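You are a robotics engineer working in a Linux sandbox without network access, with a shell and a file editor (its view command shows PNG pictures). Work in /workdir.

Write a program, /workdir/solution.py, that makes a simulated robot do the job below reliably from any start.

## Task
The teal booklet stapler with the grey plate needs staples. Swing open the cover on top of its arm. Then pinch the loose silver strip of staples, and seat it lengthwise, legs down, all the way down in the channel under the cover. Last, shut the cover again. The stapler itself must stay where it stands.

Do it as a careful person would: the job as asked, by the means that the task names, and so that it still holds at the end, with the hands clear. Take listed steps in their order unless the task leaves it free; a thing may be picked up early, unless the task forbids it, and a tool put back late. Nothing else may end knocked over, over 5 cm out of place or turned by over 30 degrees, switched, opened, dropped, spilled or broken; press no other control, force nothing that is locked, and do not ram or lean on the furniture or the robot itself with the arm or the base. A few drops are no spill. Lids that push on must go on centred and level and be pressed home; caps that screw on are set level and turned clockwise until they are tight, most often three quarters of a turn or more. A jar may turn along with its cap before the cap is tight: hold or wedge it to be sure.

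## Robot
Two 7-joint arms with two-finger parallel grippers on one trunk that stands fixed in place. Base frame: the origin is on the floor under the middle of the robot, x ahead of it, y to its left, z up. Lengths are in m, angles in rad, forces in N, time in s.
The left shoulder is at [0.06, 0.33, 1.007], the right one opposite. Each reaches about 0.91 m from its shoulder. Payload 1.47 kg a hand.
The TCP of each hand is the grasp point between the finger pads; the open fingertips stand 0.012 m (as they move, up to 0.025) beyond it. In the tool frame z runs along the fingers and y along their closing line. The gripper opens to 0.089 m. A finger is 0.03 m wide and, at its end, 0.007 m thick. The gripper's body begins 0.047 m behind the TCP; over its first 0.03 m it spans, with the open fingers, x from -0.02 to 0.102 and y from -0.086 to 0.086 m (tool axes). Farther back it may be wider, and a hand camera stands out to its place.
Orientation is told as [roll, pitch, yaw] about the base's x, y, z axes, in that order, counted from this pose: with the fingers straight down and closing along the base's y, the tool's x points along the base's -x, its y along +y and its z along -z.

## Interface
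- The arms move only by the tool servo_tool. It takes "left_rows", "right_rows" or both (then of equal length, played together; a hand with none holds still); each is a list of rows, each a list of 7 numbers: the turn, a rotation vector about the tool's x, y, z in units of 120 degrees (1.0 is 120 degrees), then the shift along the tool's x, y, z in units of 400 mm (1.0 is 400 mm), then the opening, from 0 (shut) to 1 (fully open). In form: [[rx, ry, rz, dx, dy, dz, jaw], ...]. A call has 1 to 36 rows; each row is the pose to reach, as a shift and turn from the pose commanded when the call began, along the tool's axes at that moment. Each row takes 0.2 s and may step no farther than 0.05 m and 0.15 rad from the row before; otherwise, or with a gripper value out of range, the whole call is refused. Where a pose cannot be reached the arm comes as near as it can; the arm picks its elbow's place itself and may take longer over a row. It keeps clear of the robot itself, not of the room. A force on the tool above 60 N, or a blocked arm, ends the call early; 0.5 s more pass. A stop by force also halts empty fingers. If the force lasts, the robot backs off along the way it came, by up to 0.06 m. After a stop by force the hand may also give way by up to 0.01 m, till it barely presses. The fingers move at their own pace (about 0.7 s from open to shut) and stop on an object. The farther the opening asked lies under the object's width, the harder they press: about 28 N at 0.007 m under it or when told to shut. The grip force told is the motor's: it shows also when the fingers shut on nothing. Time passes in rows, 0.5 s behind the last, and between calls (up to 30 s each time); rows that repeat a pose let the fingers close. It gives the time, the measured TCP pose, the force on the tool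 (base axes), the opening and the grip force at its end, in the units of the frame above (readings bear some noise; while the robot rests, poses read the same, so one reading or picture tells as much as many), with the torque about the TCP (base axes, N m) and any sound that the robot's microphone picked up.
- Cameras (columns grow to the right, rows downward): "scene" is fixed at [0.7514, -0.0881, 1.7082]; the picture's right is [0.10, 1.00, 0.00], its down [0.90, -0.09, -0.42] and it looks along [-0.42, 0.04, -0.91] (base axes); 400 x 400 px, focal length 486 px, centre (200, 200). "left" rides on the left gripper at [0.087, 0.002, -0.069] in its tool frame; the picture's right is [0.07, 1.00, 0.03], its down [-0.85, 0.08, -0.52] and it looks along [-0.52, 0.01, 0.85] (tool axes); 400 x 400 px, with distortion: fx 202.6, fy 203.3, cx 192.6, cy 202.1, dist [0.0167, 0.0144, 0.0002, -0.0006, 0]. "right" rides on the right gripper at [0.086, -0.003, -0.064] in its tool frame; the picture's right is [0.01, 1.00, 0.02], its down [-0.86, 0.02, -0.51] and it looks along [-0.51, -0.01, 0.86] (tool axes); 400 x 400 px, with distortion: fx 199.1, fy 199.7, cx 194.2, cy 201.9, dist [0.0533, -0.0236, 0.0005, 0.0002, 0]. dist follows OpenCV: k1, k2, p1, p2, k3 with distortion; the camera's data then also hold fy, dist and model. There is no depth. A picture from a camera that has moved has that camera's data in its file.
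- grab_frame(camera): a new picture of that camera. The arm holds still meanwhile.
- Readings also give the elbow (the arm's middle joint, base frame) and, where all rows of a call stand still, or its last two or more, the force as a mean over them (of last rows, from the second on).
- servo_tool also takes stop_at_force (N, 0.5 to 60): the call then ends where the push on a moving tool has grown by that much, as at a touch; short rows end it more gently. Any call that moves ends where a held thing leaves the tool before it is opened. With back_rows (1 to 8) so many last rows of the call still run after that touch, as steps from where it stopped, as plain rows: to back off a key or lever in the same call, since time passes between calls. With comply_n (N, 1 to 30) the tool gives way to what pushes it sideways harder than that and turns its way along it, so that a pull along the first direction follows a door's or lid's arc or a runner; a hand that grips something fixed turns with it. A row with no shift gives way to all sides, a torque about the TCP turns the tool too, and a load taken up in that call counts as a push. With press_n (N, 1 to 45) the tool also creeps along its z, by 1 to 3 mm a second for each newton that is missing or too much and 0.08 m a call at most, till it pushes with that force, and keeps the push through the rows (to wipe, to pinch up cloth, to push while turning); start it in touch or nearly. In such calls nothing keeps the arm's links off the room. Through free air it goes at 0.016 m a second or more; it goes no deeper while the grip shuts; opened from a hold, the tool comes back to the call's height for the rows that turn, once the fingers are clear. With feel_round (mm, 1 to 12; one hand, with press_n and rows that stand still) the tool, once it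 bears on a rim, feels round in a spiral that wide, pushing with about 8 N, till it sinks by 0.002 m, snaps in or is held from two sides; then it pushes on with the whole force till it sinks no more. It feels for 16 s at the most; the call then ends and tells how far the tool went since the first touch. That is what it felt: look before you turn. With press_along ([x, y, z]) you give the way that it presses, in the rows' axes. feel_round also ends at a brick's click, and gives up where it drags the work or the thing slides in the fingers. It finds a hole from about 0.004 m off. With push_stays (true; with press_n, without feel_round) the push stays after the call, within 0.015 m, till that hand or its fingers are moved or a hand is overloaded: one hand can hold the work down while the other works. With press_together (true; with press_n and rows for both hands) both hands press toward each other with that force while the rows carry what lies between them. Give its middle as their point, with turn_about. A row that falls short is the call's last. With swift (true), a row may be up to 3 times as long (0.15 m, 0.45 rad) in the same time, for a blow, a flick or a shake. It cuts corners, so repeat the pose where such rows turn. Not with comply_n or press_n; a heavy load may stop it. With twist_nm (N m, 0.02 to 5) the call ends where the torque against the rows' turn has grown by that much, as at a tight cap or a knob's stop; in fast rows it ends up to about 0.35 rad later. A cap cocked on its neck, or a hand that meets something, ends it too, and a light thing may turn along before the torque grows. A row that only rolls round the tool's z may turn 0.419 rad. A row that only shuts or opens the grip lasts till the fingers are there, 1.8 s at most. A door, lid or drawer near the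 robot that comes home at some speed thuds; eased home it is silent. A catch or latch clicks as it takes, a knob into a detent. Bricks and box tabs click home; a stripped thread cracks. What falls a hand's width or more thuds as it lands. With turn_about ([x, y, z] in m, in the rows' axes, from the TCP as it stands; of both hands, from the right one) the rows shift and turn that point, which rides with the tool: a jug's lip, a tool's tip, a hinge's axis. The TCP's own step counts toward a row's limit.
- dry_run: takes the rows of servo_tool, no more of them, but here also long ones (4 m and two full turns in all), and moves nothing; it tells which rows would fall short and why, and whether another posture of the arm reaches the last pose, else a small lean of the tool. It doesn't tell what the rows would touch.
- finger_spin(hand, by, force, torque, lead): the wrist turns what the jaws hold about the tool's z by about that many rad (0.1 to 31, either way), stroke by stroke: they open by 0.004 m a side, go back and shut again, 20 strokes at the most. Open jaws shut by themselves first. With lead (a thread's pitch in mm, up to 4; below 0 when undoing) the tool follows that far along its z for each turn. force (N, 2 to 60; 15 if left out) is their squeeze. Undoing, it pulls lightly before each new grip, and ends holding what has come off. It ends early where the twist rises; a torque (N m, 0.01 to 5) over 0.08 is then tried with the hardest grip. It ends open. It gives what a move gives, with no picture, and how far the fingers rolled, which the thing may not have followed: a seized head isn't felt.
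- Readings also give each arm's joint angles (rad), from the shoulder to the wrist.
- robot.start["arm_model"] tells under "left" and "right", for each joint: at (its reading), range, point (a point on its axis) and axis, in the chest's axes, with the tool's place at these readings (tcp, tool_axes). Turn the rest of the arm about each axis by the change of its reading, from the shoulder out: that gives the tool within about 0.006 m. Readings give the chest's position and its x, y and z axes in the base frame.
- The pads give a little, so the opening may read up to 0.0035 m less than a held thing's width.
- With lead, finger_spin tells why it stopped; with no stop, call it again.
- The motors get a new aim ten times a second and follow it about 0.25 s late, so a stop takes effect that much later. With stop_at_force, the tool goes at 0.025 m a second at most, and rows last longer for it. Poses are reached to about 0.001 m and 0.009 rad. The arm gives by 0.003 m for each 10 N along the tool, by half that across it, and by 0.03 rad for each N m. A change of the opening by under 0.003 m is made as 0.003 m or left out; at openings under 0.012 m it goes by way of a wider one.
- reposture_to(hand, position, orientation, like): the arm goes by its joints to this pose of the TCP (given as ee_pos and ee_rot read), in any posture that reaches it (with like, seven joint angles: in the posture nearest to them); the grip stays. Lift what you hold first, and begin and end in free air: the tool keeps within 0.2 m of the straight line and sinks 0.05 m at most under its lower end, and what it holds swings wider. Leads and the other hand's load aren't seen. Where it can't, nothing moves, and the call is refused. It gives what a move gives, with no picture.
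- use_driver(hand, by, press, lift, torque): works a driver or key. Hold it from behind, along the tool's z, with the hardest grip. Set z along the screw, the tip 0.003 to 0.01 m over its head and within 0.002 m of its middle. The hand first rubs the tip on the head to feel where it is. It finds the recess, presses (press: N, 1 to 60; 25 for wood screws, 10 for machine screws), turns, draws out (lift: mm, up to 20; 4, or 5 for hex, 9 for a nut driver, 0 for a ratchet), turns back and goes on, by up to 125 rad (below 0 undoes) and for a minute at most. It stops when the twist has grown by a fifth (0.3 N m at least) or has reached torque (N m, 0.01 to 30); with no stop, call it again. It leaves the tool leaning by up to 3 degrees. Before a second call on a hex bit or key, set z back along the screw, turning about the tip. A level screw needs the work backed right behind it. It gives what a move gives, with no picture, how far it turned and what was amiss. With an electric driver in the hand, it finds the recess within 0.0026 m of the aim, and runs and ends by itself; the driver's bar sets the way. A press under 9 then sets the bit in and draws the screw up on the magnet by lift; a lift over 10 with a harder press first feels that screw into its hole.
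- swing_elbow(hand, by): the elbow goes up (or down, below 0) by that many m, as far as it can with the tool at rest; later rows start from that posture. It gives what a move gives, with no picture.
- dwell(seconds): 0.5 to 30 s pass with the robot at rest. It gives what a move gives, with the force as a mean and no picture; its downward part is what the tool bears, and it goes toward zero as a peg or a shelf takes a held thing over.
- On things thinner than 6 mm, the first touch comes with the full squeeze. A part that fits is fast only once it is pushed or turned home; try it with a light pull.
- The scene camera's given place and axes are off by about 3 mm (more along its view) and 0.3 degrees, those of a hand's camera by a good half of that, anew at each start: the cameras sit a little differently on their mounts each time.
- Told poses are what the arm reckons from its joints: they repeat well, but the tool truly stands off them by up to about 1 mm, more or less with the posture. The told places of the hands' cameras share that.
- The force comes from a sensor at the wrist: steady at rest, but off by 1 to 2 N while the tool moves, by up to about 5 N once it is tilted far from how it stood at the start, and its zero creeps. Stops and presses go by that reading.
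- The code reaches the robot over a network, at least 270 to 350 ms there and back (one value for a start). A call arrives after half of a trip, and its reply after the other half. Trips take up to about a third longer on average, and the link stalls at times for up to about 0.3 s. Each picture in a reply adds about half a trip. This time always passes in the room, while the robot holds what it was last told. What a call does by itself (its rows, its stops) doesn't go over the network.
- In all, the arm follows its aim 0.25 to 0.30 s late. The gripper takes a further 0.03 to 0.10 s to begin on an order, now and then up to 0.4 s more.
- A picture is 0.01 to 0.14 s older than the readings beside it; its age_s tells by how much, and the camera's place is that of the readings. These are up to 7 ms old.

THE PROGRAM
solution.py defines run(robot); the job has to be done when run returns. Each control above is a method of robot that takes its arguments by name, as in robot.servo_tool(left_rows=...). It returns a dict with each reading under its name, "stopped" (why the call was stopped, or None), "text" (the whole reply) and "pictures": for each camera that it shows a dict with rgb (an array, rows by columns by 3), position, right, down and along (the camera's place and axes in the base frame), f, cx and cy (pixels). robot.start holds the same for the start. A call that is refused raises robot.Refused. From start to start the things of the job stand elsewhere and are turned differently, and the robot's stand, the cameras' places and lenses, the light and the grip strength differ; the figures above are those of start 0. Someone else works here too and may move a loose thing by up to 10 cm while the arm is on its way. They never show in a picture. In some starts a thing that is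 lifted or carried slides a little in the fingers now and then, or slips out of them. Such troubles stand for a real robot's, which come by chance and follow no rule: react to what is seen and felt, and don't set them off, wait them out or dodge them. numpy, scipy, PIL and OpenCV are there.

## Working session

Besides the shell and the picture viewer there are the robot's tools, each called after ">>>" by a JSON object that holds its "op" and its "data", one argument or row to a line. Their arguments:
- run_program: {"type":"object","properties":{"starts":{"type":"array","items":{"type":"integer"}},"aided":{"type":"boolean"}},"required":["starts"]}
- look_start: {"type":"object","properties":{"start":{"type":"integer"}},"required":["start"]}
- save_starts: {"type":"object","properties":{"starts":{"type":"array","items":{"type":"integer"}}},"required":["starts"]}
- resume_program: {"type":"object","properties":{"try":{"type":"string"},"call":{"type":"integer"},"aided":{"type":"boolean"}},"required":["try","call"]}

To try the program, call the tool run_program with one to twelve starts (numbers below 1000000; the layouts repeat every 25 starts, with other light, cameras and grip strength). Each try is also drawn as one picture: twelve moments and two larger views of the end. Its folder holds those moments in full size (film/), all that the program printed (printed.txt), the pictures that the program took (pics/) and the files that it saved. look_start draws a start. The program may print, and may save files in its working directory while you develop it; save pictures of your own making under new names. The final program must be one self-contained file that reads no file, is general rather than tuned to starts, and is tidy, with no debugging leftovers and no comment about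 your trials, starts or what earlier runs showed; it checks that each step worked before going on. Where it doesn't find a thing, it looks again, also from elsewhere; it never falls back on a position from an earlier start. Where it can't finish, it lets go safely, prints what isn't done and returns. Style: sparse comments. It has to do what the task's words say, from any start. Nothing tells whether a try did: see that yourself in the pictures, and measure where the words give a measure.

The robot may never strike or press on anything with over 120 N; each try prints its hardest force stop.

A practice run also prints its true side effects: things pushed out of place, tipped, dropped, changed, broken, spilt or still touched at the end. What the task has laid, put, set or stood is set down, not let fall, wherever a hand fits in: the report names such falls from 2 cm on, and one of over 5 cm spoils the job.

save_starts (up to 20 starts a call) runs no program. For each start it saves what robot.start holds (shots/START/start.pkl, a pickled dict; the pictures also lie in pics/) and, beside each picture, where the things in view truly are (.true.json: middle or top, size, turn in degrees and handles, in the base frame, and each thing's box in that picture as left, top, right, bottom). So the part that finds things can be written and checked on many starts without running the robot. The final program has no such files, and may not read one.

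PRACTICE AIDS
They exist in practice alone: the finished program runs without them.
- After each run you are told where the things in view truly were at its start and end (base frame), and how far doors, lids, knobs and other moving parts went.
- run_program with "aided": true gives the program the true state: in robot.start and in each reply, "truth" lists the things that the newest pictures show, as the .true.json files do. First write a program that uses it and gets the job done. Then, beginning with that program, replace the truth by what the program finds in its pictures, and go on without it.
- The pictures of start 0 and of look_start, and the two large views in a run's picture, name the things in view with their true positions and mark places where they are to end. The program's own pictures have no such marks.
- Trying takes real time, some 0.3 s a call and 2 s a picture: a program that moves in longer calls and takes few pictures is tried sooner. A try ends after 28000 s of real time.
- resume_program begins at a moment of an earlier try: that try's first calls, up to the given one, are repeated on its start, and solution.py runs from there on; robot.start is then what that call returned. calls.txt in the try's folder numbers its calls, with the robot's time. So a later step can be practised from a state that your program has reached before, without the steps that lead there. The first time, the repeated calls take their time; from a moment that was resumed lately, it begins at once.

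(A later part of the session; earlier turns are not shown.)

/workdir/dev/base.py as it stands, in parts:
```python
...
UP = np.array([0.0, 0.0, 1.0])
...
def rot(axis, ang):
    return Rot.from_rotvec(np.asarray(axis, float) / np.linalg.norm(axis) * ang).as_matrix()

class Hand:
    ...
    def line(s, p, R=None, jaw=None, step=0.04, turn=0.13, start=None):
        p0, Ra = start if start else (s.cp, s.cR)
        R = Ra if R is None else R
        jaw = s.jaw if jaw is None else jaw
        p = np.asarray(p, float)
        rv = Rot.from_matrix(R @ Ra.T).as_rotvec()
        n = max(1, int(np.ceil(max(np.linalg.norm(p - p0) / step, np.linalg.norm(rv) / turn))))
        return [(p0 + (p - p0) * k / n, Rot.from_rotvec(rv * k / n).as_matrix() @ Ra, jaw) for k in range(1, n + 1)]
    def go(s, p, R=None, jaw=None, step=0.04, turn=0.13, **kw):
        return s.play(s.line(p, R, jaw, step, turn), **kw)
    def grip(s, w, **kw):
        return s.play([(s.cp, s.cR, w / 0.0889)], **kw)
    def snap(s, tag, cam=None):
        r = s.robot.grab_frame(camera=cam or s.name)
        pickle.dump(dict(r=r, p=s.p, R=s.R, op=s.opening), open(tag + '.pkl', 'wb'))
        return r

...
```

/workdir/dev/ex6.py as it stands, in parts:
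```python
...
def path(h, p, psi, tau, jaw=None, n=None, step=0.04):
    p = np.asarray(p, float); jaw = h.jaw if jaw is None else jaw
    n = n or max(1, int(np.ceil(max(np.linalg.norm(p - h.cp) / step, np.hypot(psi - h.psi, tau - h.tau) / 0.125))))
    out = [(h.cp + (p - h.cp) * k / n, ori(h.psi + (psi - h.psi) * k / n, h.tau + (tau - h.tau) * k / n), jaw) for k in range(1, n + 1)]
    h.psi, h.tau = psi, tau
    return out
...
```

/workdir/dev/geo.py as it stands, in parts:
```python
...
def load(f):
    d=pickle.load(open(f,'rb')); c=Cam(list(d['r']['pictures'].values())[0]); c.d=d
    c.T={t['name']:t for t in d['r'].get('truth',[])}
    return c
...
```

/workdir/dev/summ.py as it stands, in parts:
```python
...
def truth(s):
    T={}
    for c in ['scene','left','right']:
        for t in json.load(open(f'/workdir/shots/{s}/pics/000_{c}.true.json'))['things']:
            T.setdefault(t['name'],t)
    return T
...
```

```bash
cd /workdir && cat dev/ex9.py dev/geo.py dev/summ.py dev/pk.py dev/crop.py; cat shots/0/pics/*scene*.true.json | head -120
```

```text
RB = np.diag([1.0, -1.0, -1.0]); D = np.radians
def ori(psi, tau): return rot(UP, psi) @ rot(Y, -tau) @ RB
def run(robot):
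    L = Hand(robot, 'left'); L.jaw = 0.010 / 0.0889
    L.log = lambda r, tag='': print(tag, r['time'], np.round(Q.T @ (L.p + 0.0255 * L.R[:, 2] - piv) * 1000, 1), L.f, L.opening) if tag else None
    T = truth(L.snap('c'))
    c = T['stapler cover']; piv = np.array(c['pivot']); yaw = D(T['stapler magazine']['yaw'] - 90)
    S = rot(UP, yaw); inc = D(11); Q = S @ rot(Y, -inc); R = ori(yaw, inc)
    def show(r):
        t = truth(r).get('strip of staples')
        print('  STRIP', r.get('time'), t and (np.round(Q.T @ (t['centre'] - piv) * 1000, 1), t['tilt'], t['yaw']))
    tip = lambda x, z: piv + Q @ [x, 0, z] - 0.0255 * R[:, 2]
    L.go(tip(0.11, -0.002), R)
    L.go(tip(0.11, -0.02), step=0.001, stop_at_force=2); L.snap('b')
    z = (Q.T @ (L.p + 0.0255 * L.R[:, 2] - piv))[2]
    op = 0.0165 / 0.0889
    if V == 'plain':
        L.go(tip(0.115, z + 0.0005)); r = L.play([(L.cp, R, op)], tag='rel')
    if V == 'throw':
        L.go(tip(0.06, z + 0.001))
        r = L.play([(tip(0.07, z + 0.001), R, L.jaw)] + [(tip(0.07 + 0.02 * k, z + 0.001), R, op) for k in (1, 2, 3)], tag='rel')
    if V == 'catch':
        L.go(tip(0.113, z + 0.001))
        r = L.play([(tip(0.110, z + 0.001), R, op), (tip(0.100, z + 0.001), R, 0), (tip(0.092, z), R, 0), (tip(0.09, z - 0.0055), R, 0)], tag='rel')
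    def pos(r):
        t = truth(r)['strip of staples']; return np.round(Q.T @ (t['centre'] - piv) * 1000, 1).tolist()
    print(V, pos(r), [pos(robot.dry_run(left_rows=[[0, 0, 0, 0, 0, 0, 0.5]])) for k in range(9)])
    if V == 'catch':
        r = L.go(tip(0.09, z + 0.002), step=0.001, tag='lift')
        print(V, pos(r), [pos(robot.dry_run(left_rows=[[0, 0, 0, 0, 0, 0, 0.5]])) for k in range(4)])
import pickle,numpy as np,cv2
from scipy.spatial.transform import Rotation as Rot
np.set_printoptions(suppress=True,precision=4,linewidth=200)
class Cam:
    def __init__(s,d):
        s.rgb=d['rgb']; s.o=np.array(d['position'],float)
        M=np.array([d['right'],d['down'],d['along']],float)
        u,_,v=np.linalg.svd(M); s.M=u@v
        s.K=np.array([[d['f'],0,d['cx']],[0,d.get('fy',d['f']),d['cy']],[0,0,1.]])
        s.dist=np.array(d.get('dist',np.zeros(5)),float)
    def proj(s,P):
        q=(np.atleast_2d(P)-s.o)@s.M.T
        return cv2.projectPoints(q,np.zeros(3),np.zeros(3),s.K,s.dist)[0][:,0]
    def ray(s,uv):
        n=cv2.undistortPoints(np.array(uv,float).reshape(-1,1,2),s.K,s.dist)[:,0]
        d=np.c_[n,np.ones(len(n))]@s.M
        return d/np.linalg.norm(d,axis=1,keepdims=True)
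    def onz(s,uv,z):
        d=s.ray(uv); return s.o+d*((z-s.o[2])/d[:,2])[:,None]
def load(f):
    d=pickle.load(open(f,'rb')); c=Cam(list(d['r']['pictures'].values())[0]); c.d=d
    c.T={t['name']:t for t in d['r'].get('truth',[])}
    return c
def tri(obs):
    A=np.zeros((3,3));b=np.zeros(3)
    for c,uv in obs:
        d=c.ray(uv)[0];P=np.eye(3)-np.outer(d,d);A+=P;b+=P@c.o
    X=np.linalg.solve(A,b)
    return X,[float(np.round(np.linalg.norm(c.proj(X)[0]-uv),1)) for c,uv in obs]
import json,pickle,glob,sys
import numpy as np
from PIL import Image
def truth(s):
    T={}
    for c in ['scene','left','right']:
        for t in json.load(open(f'/workdir/shots/{s}/pics/000_{c}.true.json'))['things']:
            T.setdefault(t['name'],t)
    return T
if __name__=='__main__':
    for s in range(25):
        T=truth(s); d=pickle.load(open(f'/workdir/shots/{s}/start.pkl','rb'))
        c=T['stapler cover'];m=T.get('stapler magazine');st=T.get('strip of staples');a=T.get('stapler arm',dict(pivot=0,now=0,shut_open=0))
        print(s,'piv',c['pivot'],'h',c['handles'][0],'now',c['now'],c['shut_open'],'ax',c['axis'],'| mag',m and (m['top'],m['size'],m['yaw']))
        print('    strip',st and (st['centre'],st['size'],st['yaw'],st['tilt'],st['foot_top_z']),'arm',a['pivot'],a['now'],a['shut_open'],'L',d['left_ee_pos'],'R',d['right_ee_pos'])
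        print('    ',[(k,v.get('centre'),v.get('size')) for k,v in T.items() if 'stapl' not in k])
    for cam in ['scene','left','right']:
        im=Image.new('RGB',(2000,2000))
        for s in range(25):
            d=pickle.load(open(f'/workdir/shots/{s}/start.pkl','rb'))
            im.paste(Image.fromarray(d['pictures'][cam]['rgb']),((s%5)*400,(s//5)*400))
        im.save(f'/workdir/dev/all_{cam}.png')
import sys,pickle
from PIL import Image,ImageDraw
out=sys.argv[1]; cols=int(sys.argv[2]); sc=float(sys.argv[3]); D=sys.argv[4]; fs=sys.argv[5:]
w=int(400*sc)
im=Image.new('RGB',(cols*w,((len(fs)+cols-1)//cols)*w))
for i,f in enumerate(fs):
    d=pickle.load(open(D+'/'+f+'.pkl','rb'))
    a=Image.fromarray(list(d['r']['pictures'].values())[0]['rgb']).resize((w,w),Image.LANCZOS)
    ImageDraw.Draw(a).text((2,2),f,fill=(255,255,0))
    im.paste(a,((i%cols)*w,(i//cols)*w))
im.save(out)
import sys,pickle
from PIL import Image
import numpy as np
out=sys.argv[1]; sc=int(sys.argv[2]); g=float(sys.argv[3]); a=sys.argv[4:]
ims=[]
for i in range(0,len(a),5):
    if a[i].endswith('.pkl'): im=Image.fromarray(list(pickle.load(open(a[i],'rb'))['r']['pictures'].values())[0]['rgb'])
    else: im=Image.open(a[i]).convert('RGB')
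    im=im.crop(tuple(map(int,a[i+1:i+5])))
    im=Image.fromarray((255*(np.asarray(im)/255.)**g).astype('uint8'))
    ims.append(im.resize((im.width*sc,im.height*sc),Image.BICUBIC))
o=Image.new('RGB',(sum(i.width for i in ims),max(i.height for i in ims)));x=0
for i in ims: o.paste(i,(x,0));x+=i.width
o.save(out)
{"time_s": 0.0, "things": [{"name": "stapler cover", "centre": [0.576, -0.078, 0.885], "handles": [[0.645, -0.077, 0.919]], "moves": "turns", "axis": [0.01, -1.0, 0.0], "pivot": [0.507, -0.079, 0.849], "now": 16.0, "shut_open": [0.0, 100.0], "box": [182, 270, 209, 348]}, {"name": "strip of staples", "centre": [0.545, 0.081, 0.804], "size": [0.052, 0.013, 0.006], "yaw": 35.0, "tilt": 0, "foot_top_z": [0.801, 0.807], "box": [266, 279, 290, 304]}, {"name": "stapler magazine", "top": [0.594, -0.078, 0.848], "size": [0.018, 0.09], "yaw": 91.0}, {"name": "book", "centre": [0.593, -0.373, 0.901], "size": [0.035, 0.14, 0.201], "yaw": -178.0, "tilt": 0, "foot_top_z": [0.801, 1.002], "box": [0, 302, 72, 356]}, {"name": "stapler arm", "centre": [0.594, -0.078, 0.848], "handles": [[0.629, -0.077, 0.878]], "moves": "turns", "axis": [-0.01, 1.0, 0.0], "pivot": [0.52, -0.078, 0.836], "now": -0.0, "shut_open": [0.0, 11.0], "box": [191, 347, 207, 357]}, {"name": "milk jug", "centre": [0.655, 0.26, 0.851], "size": [0.115, 0.075, 0.1], "yaw": 159.0, "tilt": 0, "foot_top_z": [0.801, 0.901], "handles": [[0.605, 0.279, 0.864]], "box": [369, 303, 400, 373]}]}
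```

```bash
cd /workdir && python dev/pk.py dev/m.png 4 1.2 runs/010_start21 f0 f1 f2 c2 c3 p2 p3 ph h1 h2 r1 r2; grep '##' runs/010_start21/printed.txt
```

```text
(no output)
```

View /workdir/dev/m.png

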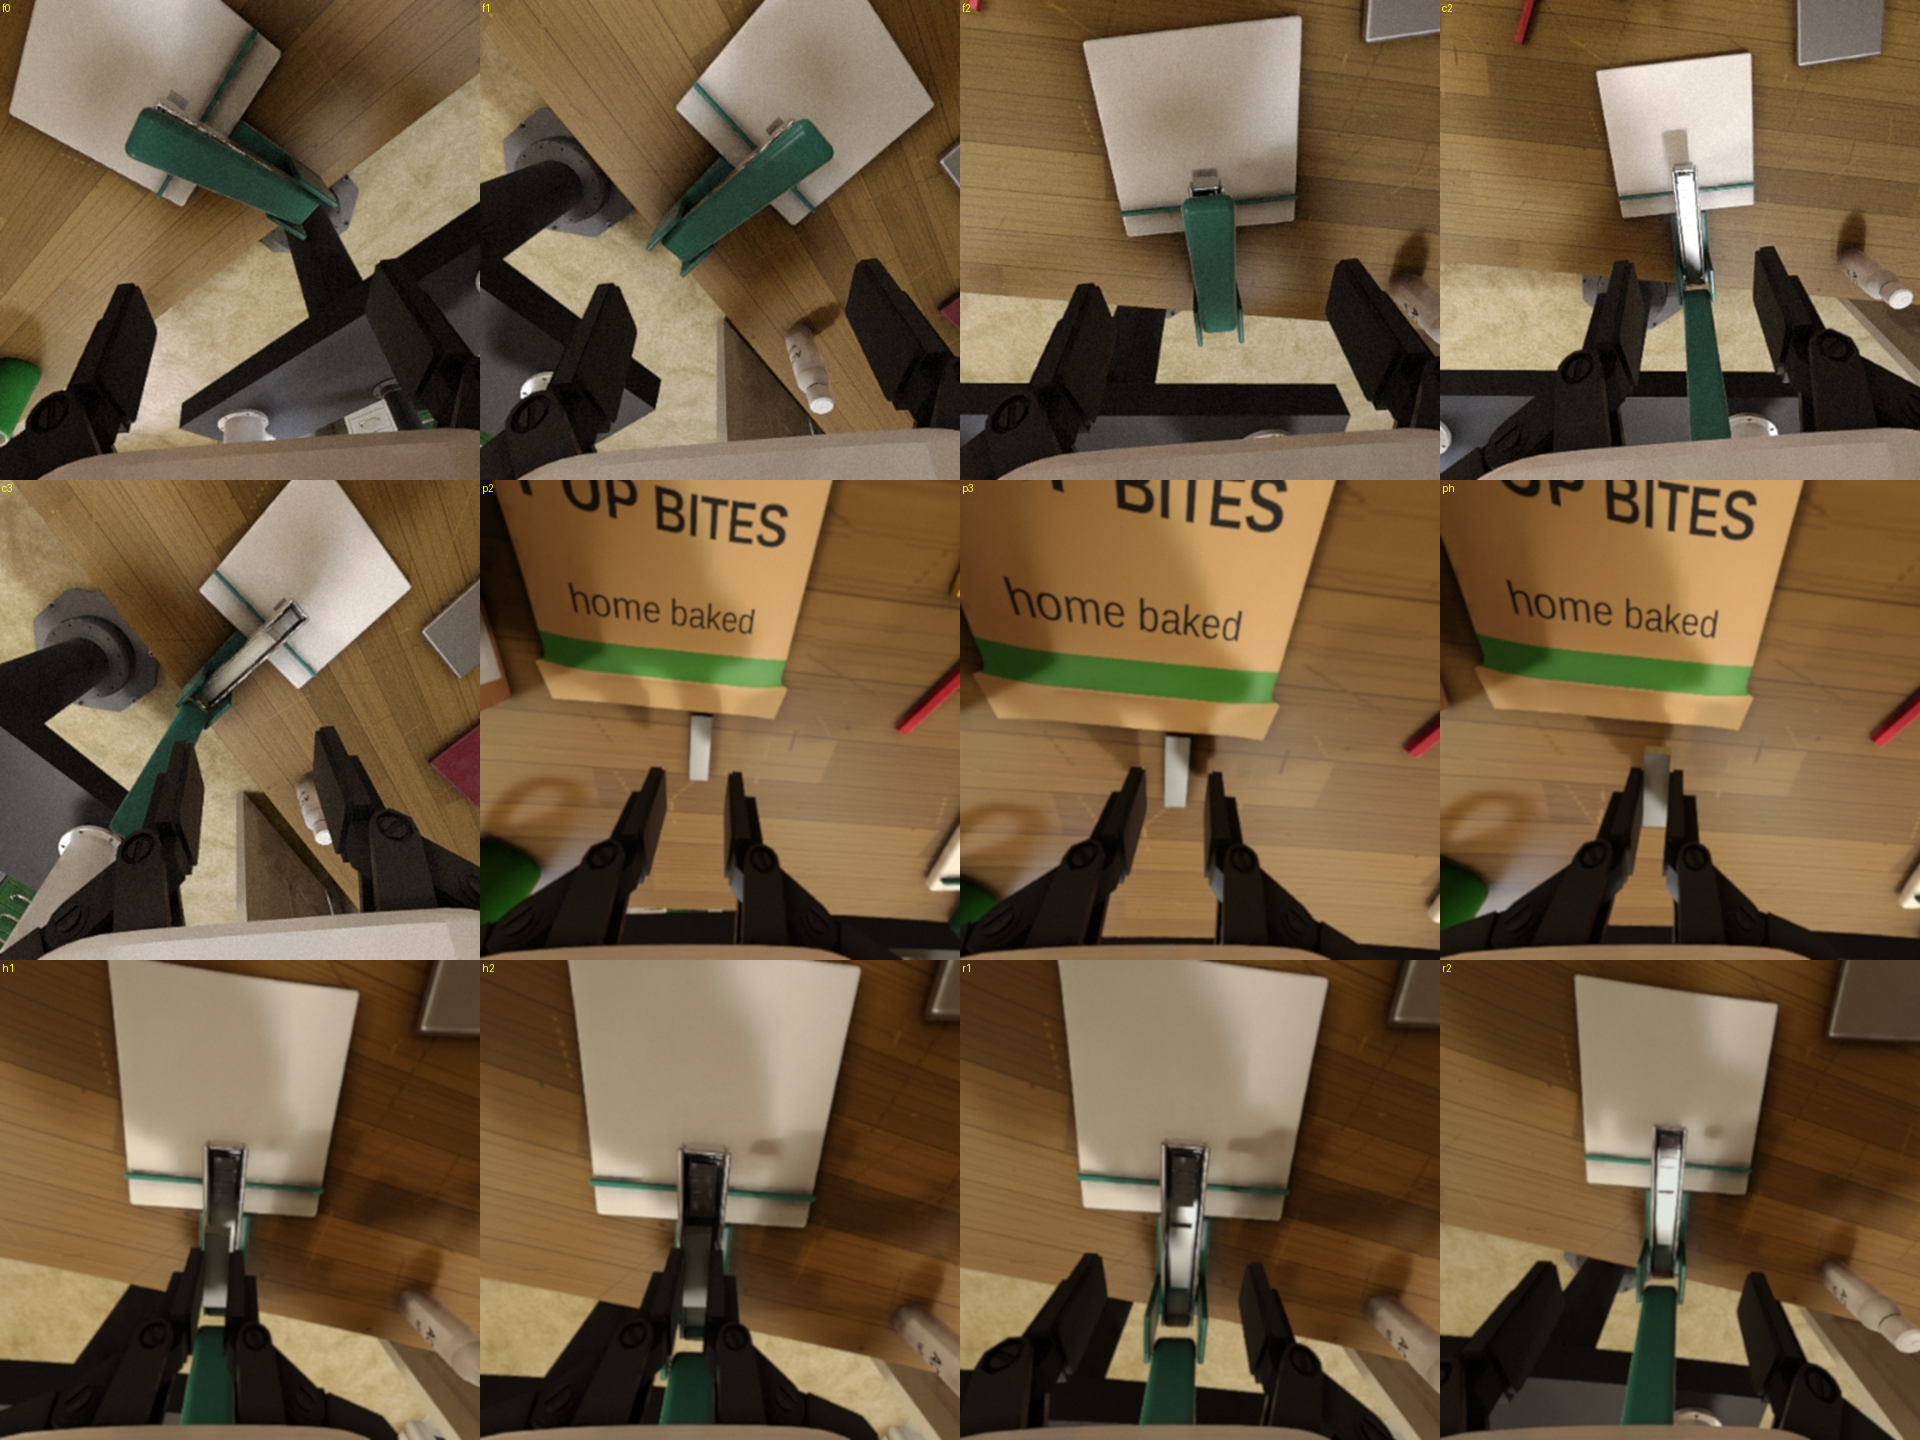

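View /workdir/start0/pics/000_scene.png

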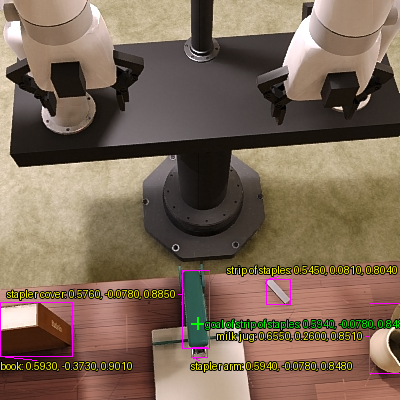

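```bash
cd /workdir && python - <<'E'
import sys; sys.path.insert(0,'dev')
from summ import truth
for k,v in truth(3).items(): print(k,{a:b for a,b in v.items() if a not in('name','box')})
E
tail -5 runs/018_start3/printed.txt | cut -c1-600; tail -3 runs/017_start3/printed.txt | cut -c1-600;  tail -3 runs/016_start3/printed.txt | cut -c1-600; tail -3 runs/018_start3/calls.txt | cut -c1-200
```

```text
stapler cover {'centre': [0.502, 0.011, 0.869], 'handles': [[0.577, 0.015, 0.882]], 'moves': 'turns', 'axis': [0.05, -1.0, 0.0], 'pivot': [0.425, 0.007, 0.853], 'now': -0.0, 'shut_open': [0.0, 100.0]}
strip of staples {'centre': [0.465, 0.22, 0.808], 'size': [0.052, 0.013, 0.006], 'yaw': 164.0, 'tilt': 0, 'foot_top_z': [0.805, 0.811]}
stapler magazine {'top': [0.511, 0.012, 0.852], 'size': [0.018, 0.09], 'yaw': 93.0}
stapler arm {'centre': [0.511, 0.012, 0.851], 'handles': [[0.546, 0.013, 0.882]], 'moves': 'turns', 'axis': [-0.05, 1.0, 0.0], 'pivot': [0.438, 0.008, 0.84], 'now': -0.0, 'shut_open': [0.0, 11.0]}
tumbler {'centre': [0.555, -0.251, 0.851], 'size': [0.08, 0.078, 0.092], 'yaw': 178.0, 'tilt': 0, 'foot_top_z': [0.805, 0.897]}
   STOP stopped in row 8 (left hand): the force on the tool changed by as much as was asked; the commanded pose now lies on the row's line, as far along as the tool got
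rel 206.2 [ 89.3   0.1 -12.8] [ 0.2 -0.1  0.3] 0.0
catch [34.0, 3.1, -14.8] [[34.0, 3.1, -14.8], [34.0, 3.1, -14.8], [34.0, 3.1, -14.8], [34.0, 3.1, -14.8], [34.0, 3.1, -14.8], [34.0, 3.1, -14.8], [34.0, 3.1, -14.8], [34.0, 3.1, -14.8], [34.0, 3.1, -14.8]]
lift 211.3 [89.8  0.1 -4.8] [0.4 0.1 0. ] 0.0
catch [34.0, 3.1, -14.8] [[34.0, 3.1, -14.8], [34.0, 3.1, -14.8], [34.0, 3.1, -14.8], [34.0, 3.1, -14.8]]
   STOP stopped in row 7 (left hand): the force on the tool changed by as much as was asked; the commanded pose now lies on the row's line, as far along as the tool got
rel 206.3 [129.3  -0.   -6.1] [0.1 0.1 0. ] 0.0161
throw [31.9, -0.8, -14.3] [[31.9, -0.8, -14.3], [31.9, -0.8, -14.3], [31.9, -0.8, -14.3], [31.9, -0.8, -14.3], [31.9, -0.8, -14.3], [31.9, -0.8, -14.3], [31.9, -0.8, -14.3], [31.9, -0.8, -14.3], [31.9, -0.8, -14.3]]
   STOP stopped in row 8 (left hand): the force on the tool changed by as much as was asked; the commanded pose now lies on the row's line, as far along as the tool got
rel 206.1 [114.2   0.   -6.9] [-0.2  0.2  0.3] 0.0161
plain [33.8, -0.9, -14.7] [[33.8, -0.9, -14.7], [33.8, -0.9, -14.7], [33.8, -0.9, -14.7], [33.8, -0.9, -14.7], [33.8, -0.9, -14.7], [33.8, -0.9, -14.7], [33.8, -0.9, -14.7], [33.8, -0.9, -14.7], [33.8, -0.9, -14.7]]
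169 211.9 s dry_run
170 212.2 s dry_run
171 212.5 s dry_run
```

```bash
cd /workdir && cat > dev/ex10.py <<'E'

RB = np.diag([1.0, -1.0, -1.0]); D = np.radians
def ori(psi, tau): return rot(UP, psi) @ rot(Y, -tau) @ RB
def run(robot):
    L = Hand(robot, 'left'); L.jaw = 0.010 / 0.0889
    L.log = lambda r, tag='': print(tag, r['time'], np.round(Q.T @ (L.p + 0.0255 * L.R[:, 2] - piv) * 1000, 1), L.f, L.opening) if tag else None
    T = truth(L.snap('c'))
    c = T['stapler cover']; piv = np.array(c['pivot']); yaw = D(T['stapler magazine']['yaw'] - 90)
    S = rot(UP, yaw); inc = D(11); Q = S @ rot(Y, -inc); R = ori(yaw, inc)
    def pos(r):
        t = truth(r)['strip of staples']; return np.round(Q.T @ (t['centre'] - piv) * 1000, 1).tolist() + [t['tilt']]
    def watch(r, n=6):
        print(pos(r), [pos(robot.dry_run(left_rows=[[0, 0, 0, 0, 0, 0, 0.5]])) for k in range(n)])
    tip = lambda x, z: piv + Q @ [x, 0, z] - 0.0255 * R[:, 2]
    L.go(tip(0.125, 0.01), R)
    R = rot(Q[:, 2], D(-60)) @ R
    L.go(tip(0.125, 0.0), R)
    L.go(tip(0.125, -0.02), step=0.001, stop_at_force=2, tag='touch'); print(pos(L.snap('b')))
    watch(L.grip(0.05, tag='rel'))
    watch(L.go(tip(0.125, 0.01), step=0.002, tag='lift')); L.snap('d')
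E
cat dev/base.py dev/ex10.py > solution.py
```

```text
(no output)
```

>>> {"op": "resume_program", "data": {
  "try": "008_start3",
  "call": 151,
  "aided": true
}}

```text
start 3: the program ran to its end; ended at 215 s after 20 calls; force stops 0; side effects: none; picture: runs/019_start3/film.png
truly, at the start (base frame, m): stapler cover middle [0.502, 0.011, 0.869], turned to -0.0 degrees (shut 0.0, open 100.0); strip of staples middle [0.465, 0.22, 0.808], turned 164.0 degrees; stapler magazine top [0.511, 0.012, 0.852], turned 93.0 degrees; stapler arm middle [0.511, 0.012, 0.851], turned to -0.0 degrees (shut 0.0, open 11.0); tumbler middle [0.555, -0.251, 0.851], turned 178.0 degrees
truly, at the end (base frame, m): stapler cover middle [0.397, 0.007, 0.926], turned to 98.7 degrees (shut 0.0, open 100.0); strip of staples middle [0.464, 0.008, 0.856], turned 94.0 degrees; stapler magazine top [0.511, 0.013, 0.852], turned 93.0 degrees; stapler arm middle [0.511, 0.013, 0.851], turned to -0.0 degrees (shut 0.0, open 11.0); booklet stapler middle [0.542, 0.015, 0.836], turned 93.0 degrees; tumbler middle [0.555, -0.251, 0.851], turned 178.0 degrees; tag punch middle [0.763, -0.137, 0.83], turned -75.0 degrees; pencil middle [0.806, 0.156, 0.808], turned -15.0 degrees; pencil middle [0.833, 0.119, 0.808], turned -15.0 degrees; pencil middle [0.786, 0.223, 0.808], turned -3.0 degrees; treat pouch middle [0.716, 0.348, 0.809]
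truly, parts that move: stapler cover turns from 0 (shut) to 100 (open) degrees: -0 at the start, -0 to 98.7 on the way, 98.7 at the end; stapler arm turns from 0 (shut) to 11 (open) degrees: -0 at the start, -0 to -0 on the way, -0 at the end
touch 206.3 [124.9   1.   -7. ] [-0.3  0.   0.3] 0.0127
   STOP stopped in row 9 (left hand): the force on the tool changed by as much as was asked; the commanded pose now lies on the row's line, as far along as the tool got
[124.8, 1.6, -3.9, 10]
rel 208.2 [125.   1.  -7.] [-0.1  0.   0.1] 0.0499
[103.2, 1.7, -4.8, 11] [[103.2, 1.7, -4.8, 11], [103.2, 1.7, -4.8, 11], [103.2, 1.7, -4.8, 11], [103.2, 1.7, -4.8, 11], [103.2, 1.7, -4.8, 11], [103.2, 1.7, -4.8, 11]]
lift 212.6 [125.1  -0.2  10.2] [ 0.5 -0.2  0.2] 0.0499
[38.8, -3.0, -4.5, 11] [[38.8, -3.0, -4.5, 11], [38.8, -3.0, -4.5, 11], [38.8, -3.0, -4.5, 11], [38.8, -3.0, -4.5, 11], [38.8, -3.0, -4.5, 11], [38.8, -3.0, -4.5, 11]]
```

```bash
cd /workdir && for r in 008_start3 009_start3 011_start3 012_start21 013_start3 014_start3 015_start3; do echo == $r; grep -i -E 'strip|##|heard' runs/$r/printed.txt | tail -14 | cut -c1-220; done; ls runs/010_start21 | head -80 | tr '\n' ' '
```

```text
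== 008_start3
== 009_start3
  STRIP None (array([107.2711,   0.4442,  -4.5519]), 11, -177.0)
  STRIP 205.0 (array([ 66.7766,   2.4329, -13.9988]), 11, -177.0)
  STRIP None (array([ 56.5922,   2.9563, -14.0566]), 11, -177.0)
  STRIP None (array([ 41.2641,   2.7427, -14.1332]), 11, -176.0)
  STRIP None (array([ 28.877 ,   2.3721, -14.7816]), 11, -176.0)
  STRIP None (array([ 28.877 ,   2.3721, -14.7816]), 11, -176.0)
== 011_start3
sw-1.5 [-1.6 -1.5  4.7] ['heard: click']
== 012_start21
== 013_start3
  STRIP None None
  STRIP 218.7 None
  STRIP 222.1 None
  STRIP 224.4 (array([27.7, -0.5, -9.5]), 0, -178.0)
  STRIP None (array([27.7, -0.5, -9.5]), 0, -178.0)
  STRIP None (array([27.7, -0.5, -9.5]), 0, -178.0)
  STRIP None (array([27.7, -0.5, -9.5]), 0, -178.0)
  STRIP None (array([27.7, -0.5, -9.5]), 0, -178.0)
  STRIP None (array([27.7, -0.5, -9.5]), 0, -178.0)
  STRIP None (array([27.7, -0.5, -9.5]), 0, -178.0)
  STRIP 228.3 (array([27.7, -0.5, -9.5]), 0, -178.0)
  STRIP 232.7 (array([27.7, -0.5, -9.5]), 0, -178.0)
  STRIP 240.0 (array([27.7, -0.5, -9.5]), 0, -178.0)
  STRIP 250.2 (array([27.7, -0.5, -9.5]), 0, -178.0)
== 014_start3
  STRIP None (array([109.3,   1.3,  -4.9]), 11, -177.0)
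  STRIP 204.7 (array([ 53.4,   2.1, -14.5]), 11, -177.0)
  STRIP 206.9 (array([ 34. ,   2.1, -14.8]), 11, -177.0)
  STRIP 213.1 (array([ 34. ,   2.1, -14.8]), 11, -177.0)
  STRIP None (array([ 34. ,   2.1, -14.8]), 11, -177.0)
  STRIP None (array([ 34. ,   2.1, -14.8]), 11, -177.0)
  STRIP 215.3 (array([ 34. ,   2.1, -14.8]), 11, -177.0)
  STRIP 222.6 (array([ 34. ,   2.1, -14.8]), 11, -177.0)
  STRIP 235.9 (array([ 34. ,   2.1, -14.8]), 11, -177.0)
  STRIP 255.2 (array([ 34. ,   2.1, -14.8]), 11, -177.0)
== 015_start3
  STRIP None (array([ 34. ,   2.1, -14.8]), 11, -177.0)
  STRIP 224.6 (array([ 28.8,   1.4, -14.8]), 11, -177.0)
  STRIP 225.7 (array([ 28.8,   1.4, -14.8]), 11, -177.0)
  STRIP 227.1 (array([ 28.8,   1.4, -14.8]), 11, -177.0)
  STRIP 228.5 (array([ 28.8,   1.4, -14.8]), 11, -177.0)
  STRIP 229.9 (array([ 28.8,   1.4, -14.8]), 11, -177.0)
  STRIP 231.4 (array([ 28.8,   1.4, -14.8]), 11, -177.0)
  STRIP 232.8 (array([30.4,  1.4, -6.9]), 5, -177.0)
  STRIP 234.3 (array([ 28.8,   1.4, -14.8]), 11, -177.0)
  STRIP 235.7 (array([ 28.8,   1.4, -14.8]), 11, -177.0)
  STRIP 237.1 (array([ 28.8,   1.4, -14.8]), 11, -177.0)
  STRIP 238.8 (array([ 28.8,   1.4, -14.8]), 11, -177.0)
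  STRIP 240.1 (array([ 28.8,   1.4, -14.8]), 11, -177.0)
  STRIP 251.4 (array([ 28.8,   1.4, -14.8]), 11, -177.0)
c1.pkl c2.pkl c3.pkl calls.txt d0.pkl d1.pkl d2.pkl d3.pkl f0.pkl f1.pkl f2.pkl f3.pkl film film.png h0.pkl h1.pkl h2.pkl h3.pkl log.txt p0.pkl p1.pkl p2.pkl p3.pkl pg.pkl ph.pkl pics printed.txt r0.pkl r1.pkl r2.pkl sc1.pkl solution.py svl00.pkl svl01.pkl svl02.pkl svl03.pkl svl04.pkl svl05.pkl svl06.pkl svl07.pkl svl08.pkl svl09.pkl svl10.pkl svl11.pkl svr00.pkl svr01.pkl svr02.pkl svr03.pkl svr04.pkl svr05.pkl svr06.pkl svr07.pkl svr08.pkl svr09.pkl svr10.pkl svr11.pkl z0.pkl z1.pkl 
```

```bash
cd /workdir && grep '##' runs/010_start21/log.txt | cut -c1-200; grep '##' runs/008_start3/log.txt | tail -12| cut -c1-200; tail -32 runs/011_start3/solution.py; cat runs/011_start3/printed.txt | cut -c1-200;  tail -25 runs/012_start21/solution.py; cat runs/012_start21/printed.txt | cut -c1-200
```

```text
## open cover 95.2 moved [-4.  0.  0.] tilt 0 strip [0.706, 0.11, 0.804] [267.8 289.2 -97.9] 176.0 0
## p cover 95.2 moved [-4.  0.  0.] tilt 0 strip [0.706, 0.11, 0.804] [267.8 289.2 -97.9] 176.0 0
## p cover 95.2 moved [-4.  0.  0.] tilt 0 strip [0.706, 0.11, 0.804] [267.8 289.2 -97.9] 176.0 0
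## p cover 95.2 moved [-4.  0.  0.] tilt 0 strip [0.706, 0.11, 0.804] [267.8 289.2 -97.9] 176.0 0
## p cover 95.2 moved [-4.  0.  0.] tilt 0 strip [0.706, 0.11, 0.804] [267.8 289.2 -97.9] 176.0 0
## lifted cover 95.2 moved [-4.  0.  0.] tilt 0 strip [0.706, 0.109, 0.829] [272.5 288.2 -73.3] 176.0 0
## carried cover 95.2 moved [-4.  0.  0.] tilt 0 strip [0.54, -0.201, 0.999] [107.6  -0.4 131.9] -174.0 16
## over cover 95.2 moved [-4.  0.  0.] tilt 0 strip [0.542, -0.2, 0.869] [84.9  0.4  3.9] -173.0 11
## rim cover 95.2 moved [-4.  0.  0.] tilt 0 strip [0.543, -0.2, 0.86] [84.2  0.3 -5.2] -173.0 11
## rel cover 95.2 moved [-4.  0.  0.] tilt 0 strip [0.529, -0.202, 0.848] [ 68.   -0.1 -14.2] -172.0 11
## rel cover 95.2 moved [-4.  0.  0.] tilt 0 strip [0.529, -0.202, 0.848] [ 68.   -0.1 -14.2] -172.0 11
## rel cover 95.2 moved [-4.  0.  0.] tilt 0 strip [0.529, -0.202, 0.848] [ 68.   -0.1 -14.2] -172.0 11
## near cover 6.5 moved [5. 0. 0.] tilt 0 strip [0.531, -0.202, 0.848] [ 65.1   0.3 -13.7] -172.0 11
## pressed cover 2.5 moved [8. 1. 0.] tilt 0 strip [0.534, -0.201, 0.848] [ 65.1   0.3 -13.7] -172.0 11
## end cover 2.6 moved [4. 1. 0.] tilt 0 strip [81.64, 10.901, -99.996] [  61166.4    1582.4 -114622. ] -172.0 11
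        return s.play([(s.cp, s.cR, w / 0.0889)], **kw)
    def snap(s, tag, cam=None):
        r = s.robot.grab_frame(camera=cam or s.name)
        pickle.dump(dict(r=r, p=s.p, R=s.R, op=s.opening), open(tag + '.pkl', 'wb'))
        return r

def truth(r):
    return {t['name']: t for t in r['truth']}

RB = np.diag([1.0, -1.0, -1.0]); D = np.radians
def ori(psi, tau): return rot(UP, psi) @ rot(Y, -tau) @ RB
def run(robot):
    L, H = Hand(robot, 'left'), Hand(robot, 'right')
    H.log = L.log = lambda r, tag='': print(tag, H.f, [l for l in r['text'].split('\n') if 'heard' in l or 'stop' in l]) if tag else None
    T = truth(H.snap('a', 'scene')); T.update(truth(H.snap('b'))); T.update(truth(L.snap('c')))
    c = T['stapler cover']; piv = np.array(c['pivot']); yaw = D(T['stapler magazine']['yaw'] - 90)
    S = rot(UP, yaw); inc = D(11); a = D(c['now'])
    def show(tag):
        T.update(truth(H.snap(tag))); print(tag, T['stapler cover']['now'], T['stapler cover']['pivot'], T.get('strip of staples', {}).get('centre'))
    def at(a, back=0.0):
        R = ori(yaw, D(10) + max(0, a - D(35)))
        return piv + S @ rot(Y, -a - inc) @ [0.135, 0, 0] - (back + 0.018) * R[:, 2], R
    def swing(a, b, dn=0.06, **kw):
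        n = max(4, int(abs(b - a) / dn) + 1)
        H.play([(*at(x), H.jaw) for x in np.linspace(a, b, n + 1)[1:]] + [(*at(b), H.jaw)] * 2, tag='sw%.1f' % np.degrees(b), **kw)
    if a > 1:
        L.go(L.cp + 0.16 * UP); L.go([0.36, 0.42, 1.16])
        H.go(at(a, 0.04)[0] + 0.1 * UP, at(a)[1], jaw=0.55); H.go(*at(a, 0.04)); H.go(*at(a)); H.grip(0.029)
        swing(a, D(10)); show('a10'); swing(D(10), D(4)); show('a4'); robot.dwell(seconds=3); show('a4b'); swing(D(4), D(-1.5)); show('a0'); swing(D(-1.5), 0); a = 0
        H.grip(0.05); H.go(*at(a, 0.04)); show('a0b')
    H.go(*at(a, 0.04), jaw=0.55); H.go(*at(a)); H.grip(0.029); swing(a, D(80)); H.grip(0.05); H.go(*at(D(80), 0.04)); H.go(H.cp + 0.07 * UP)
    H.go(piv + S @ [0.14, 0, 0.2], ori(yaw, 0)); H.go(piv + S @ [0.11, 0, 0.07], ori(yaw, 0)); show('re')
sw10.0 [2.  1.9 1.7] []
a10 10.8 [0.428, 0.01, 0.853] [0.46, 0.01, 0.844]
sw4.0 [1.3 0.7 0.7] []
a4 4.8 [0.428, 0.009, 0.853] [0.459, 0.01, 0.844]
a4b 4.8 [0.428, 0.009, 0.853] [0.459, 0.01, 0.844]
sw-1.5 [-1.6 -1.5  4.7] ['heard: click']
a0 0.3 [0.429, 0.01, 0.853] [0.46, 0.01, 0.844]
sw0.0 [-0.9 -0.8 -1.6] []
a0b -0.0 [0.428, 0.009, 0.853] [0.459, 0.01, 0.844]
sw80.0 [ 1.4  0.4 -4.8] []
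re 83.3 [0.429, 0.01, 0.853] [0.46, 0.011, 0.844]
    return {t['name']: t for t in r['truth']}

RB = np.diag([1.0, -1.0, -1.0]); D = np.radians
def ori(psi, tau): return rot(UP, psi) @ rot(Y, -tau) @ RB
def run(robot):
    L, H = Hand(robot, 'left'), Hand(robot, 'right')
    H.log = L.log = lambda r, tag='': print(tag, H.f, [l for l in r['text'].split('\n') if 'heard' in l or 'stop' in l]) if tag else None
    T = truth(H.snap('a', 'scene')); T.update(truth(H.snap('b'))); T.update(truth(L.snap('c')))
    c = T['stapler cover']; piv = np.array(c['pivot']); yaw = D(T['stapler magazine']['yaw'] - 90)
    S = rot(UP, yaw); inc = D(11); a = D(c['now'])
    def show(tag):
        T.update(truth(H.snap(tag))); print(tag, T['stapler cover']['now'], T['stapler cover']['pivot'], T.get('strip of staples', {}).get('centre'))
    def at(a, back=0.0):
        R = ori(yaw, D(10) + max(0, a - D(35)))
        return piv + S @ rot(Y, -a - inc) @ [0.135, 0, 0] - (back + 0.018) * R[:, 2], R
    def swing(a, b, dn=0.06, **kw):
        n = max(4, int(abs(b - a) / dn) + 1)
        H.play([(*at(x), H.jaw) for x in np.linspace(a, b, n + 1)[1:]] + [(*at(b), H.jaw)] * 2, tag='sw%.1f' % np.degrees(b), **kw)
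    if a > 1:
        L.go(L.cp + 0.16 * UP); L.go([0.36, 0.42, 1.16])
        H.go(at(a, 0.04)[0] + 0.1 * UP, at(a)[1], jaw=0.55); H.go(*at(a, 0.04)); H.go(*at(a)); H.grip(0.029)
        swing(a, D(10)); show('a10'); swing(D(10), D(4)); show('a4'); robot.dwell(seconds=3); show('a4b'); swing(D(4), D(-1.5)); show('a0'); swing(D(-1.5), 0); a = 0
        H.grip(0.05); H.go(*at(a, 0.04)); show('a0b')
    H.go(*at(a, 0.04), jaw=0.55); H.go(*at(a)); H.grip(0.029); swing(a, D(80)); H.grip(0.05); H.go(*at(D(80), 0.04)); H.go(H.cp + 0.07 * UP)
    H.go(piv + S @ [0.14, 0, 0.2], ori(yaw, 0)); H.go(piv + S @ [0.11, 0, 0.07], ori(yaw, 0)); show('re')
sw80.0 [ 2.2 -0.6  3.8] []
re 81.0 [0.465, -0.211, 0.849] [81.64, 10.901, -99.996]grep: runs/008_start3/log.txt: No such file or directory
```

```bash
cd /workdir; ls runs/010_start21/film | head -20; python -c "
from PIL import Image
im=Image.open('runs/010_start21/film.png'); print(im.size)"
```

```text
00_0s.png
01_14s.png
02_29s.png
03_41s.png
04_52s.png
05_72s.png
06_86s.png
07_104s.png
08_119s.png
09_135s.png
10_159s.png
11_177s.png
(1280, 1000)
```

View /workdir/runs/010_start21/film.png

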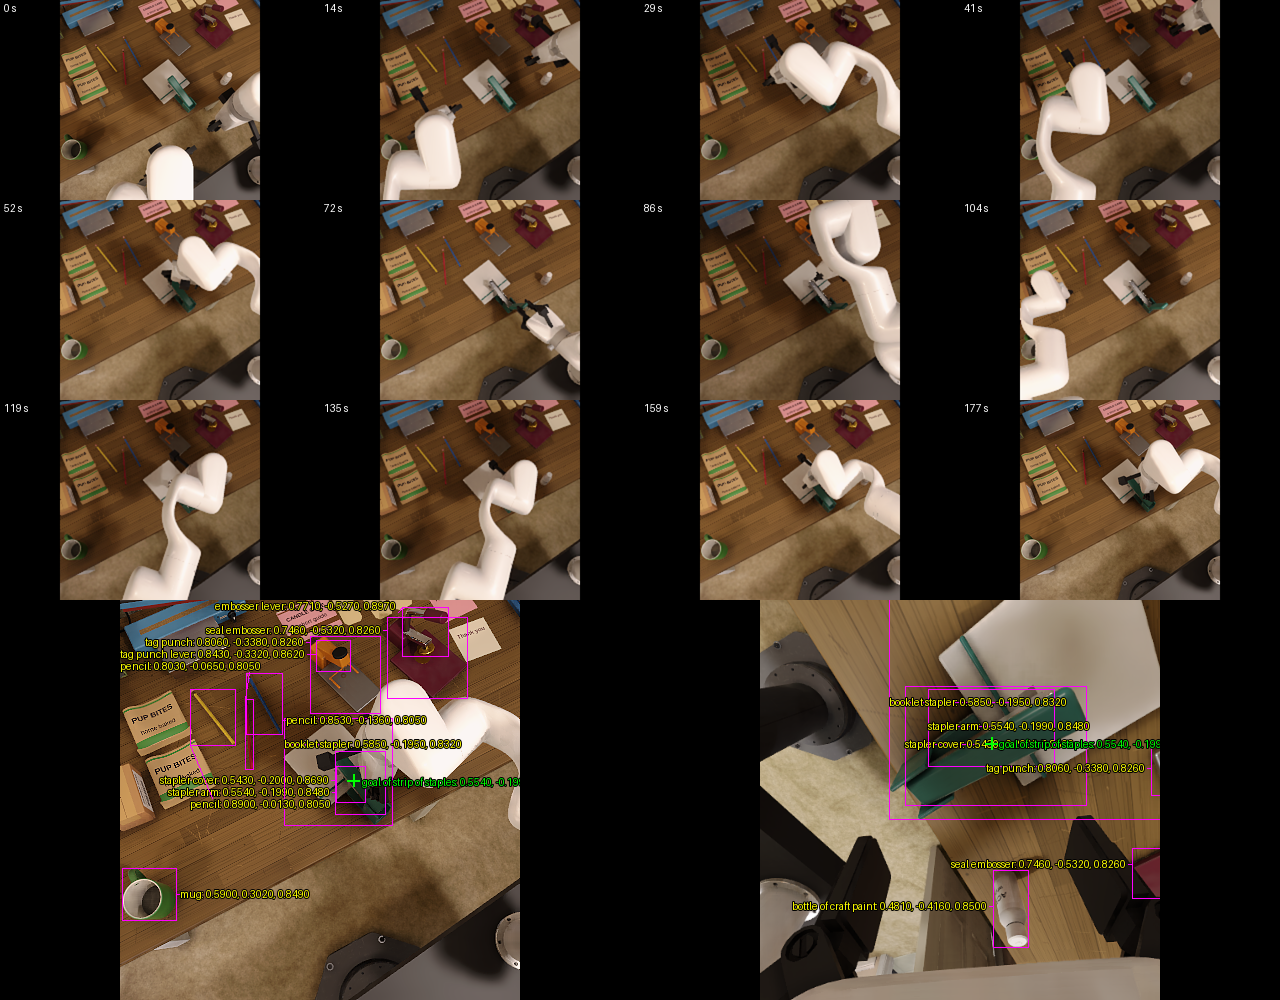

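```bash
cd /workdir && cat > dev/lay.py <<'E'
import json,glob,os,numpy as np,cv2
lay={}
for d in glob.glob('/workdir/shots/*'):
    s=int(os.path.basename(d))
    for c in ['scene','left','right']:
        for t in json.load(open(f'{d}/pics/000_{c}.true.json'))['things']:
            k=(t['name'],tuple(np.round(t.get('centre',[0,0])[:2],2))) if 'stapl' not in t['name'] else t['name']
            lay.setdefault(s%25,{}).setdefault(k,t)
if __name__=='__main__':
    im=np.full((1000,1400,3),255,np.uint8)
    px=lambda p:(int(700-p[1]*1400),int(800-p[0]*1400))
    for s,T in sorted(lay.items()):
        c=T['stapler cover'];piv=np.array(c['pivot']);h=np.array(c['handles'][0]);yaw=np.arctan2(*(h-piv)[1::-1])
        S=np.array([[np.cos(yaw),-np.sin(yaw)],[np.sin(yaw),np.cos(yaw)]])
        for k,t in T.items():
            if 'stapler' in t['name'] or 'size' not in t or 'centre' not in t: continue
            q=S.T@(np.array(t['centre'][:2])-piv[:2]); a=np.radians(t.get('yaw',0))-yaw; sx,sy,sz=t['size']
            P=[q+np.array([[np.cos(a),-np.sin(a)],[np.sin(a),np.cos(a)]])@[i*sx/2,j*sy/2] for i,j in((1,1),(1,-1),(-1,-1),(-1,1))]
            col=(255,0,0) if 'strip' in t['name'] else (0,0,255) if sz>.14 else (0,160,255) if sz>.06 else (180,180,180)
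            cv2.polylines(im,[np.array([px(p) for p in P])],True,col,1)
            if sz>.06 or 'strip' in t['name']: cv2.putText(im,f'{s}:{int(sz*100)}',px(q),0,.4,col)
    cv2.polylines(im,[np.array([px(p) for p in [(-.012,.022),(.088,.022),(.088,.08),(.248,.08),(.248,-.08),(.088,-.08),(.088,-.022),(-.012,-.022)]])],True,(0,120,0),2)
    for y in np.arange(-.4,.41,.1): cv2.putText(im,'%.1f'%y,px((-.13,y)),0,.4,(0,0,0)); cv2.line(im,px((-.12,y)),px((.55,y)),(235,235,235))
    cv2.imwrite('/workdir/dev/m.png',im)
E
python dev/lay.py
```

```text
(no output)
```

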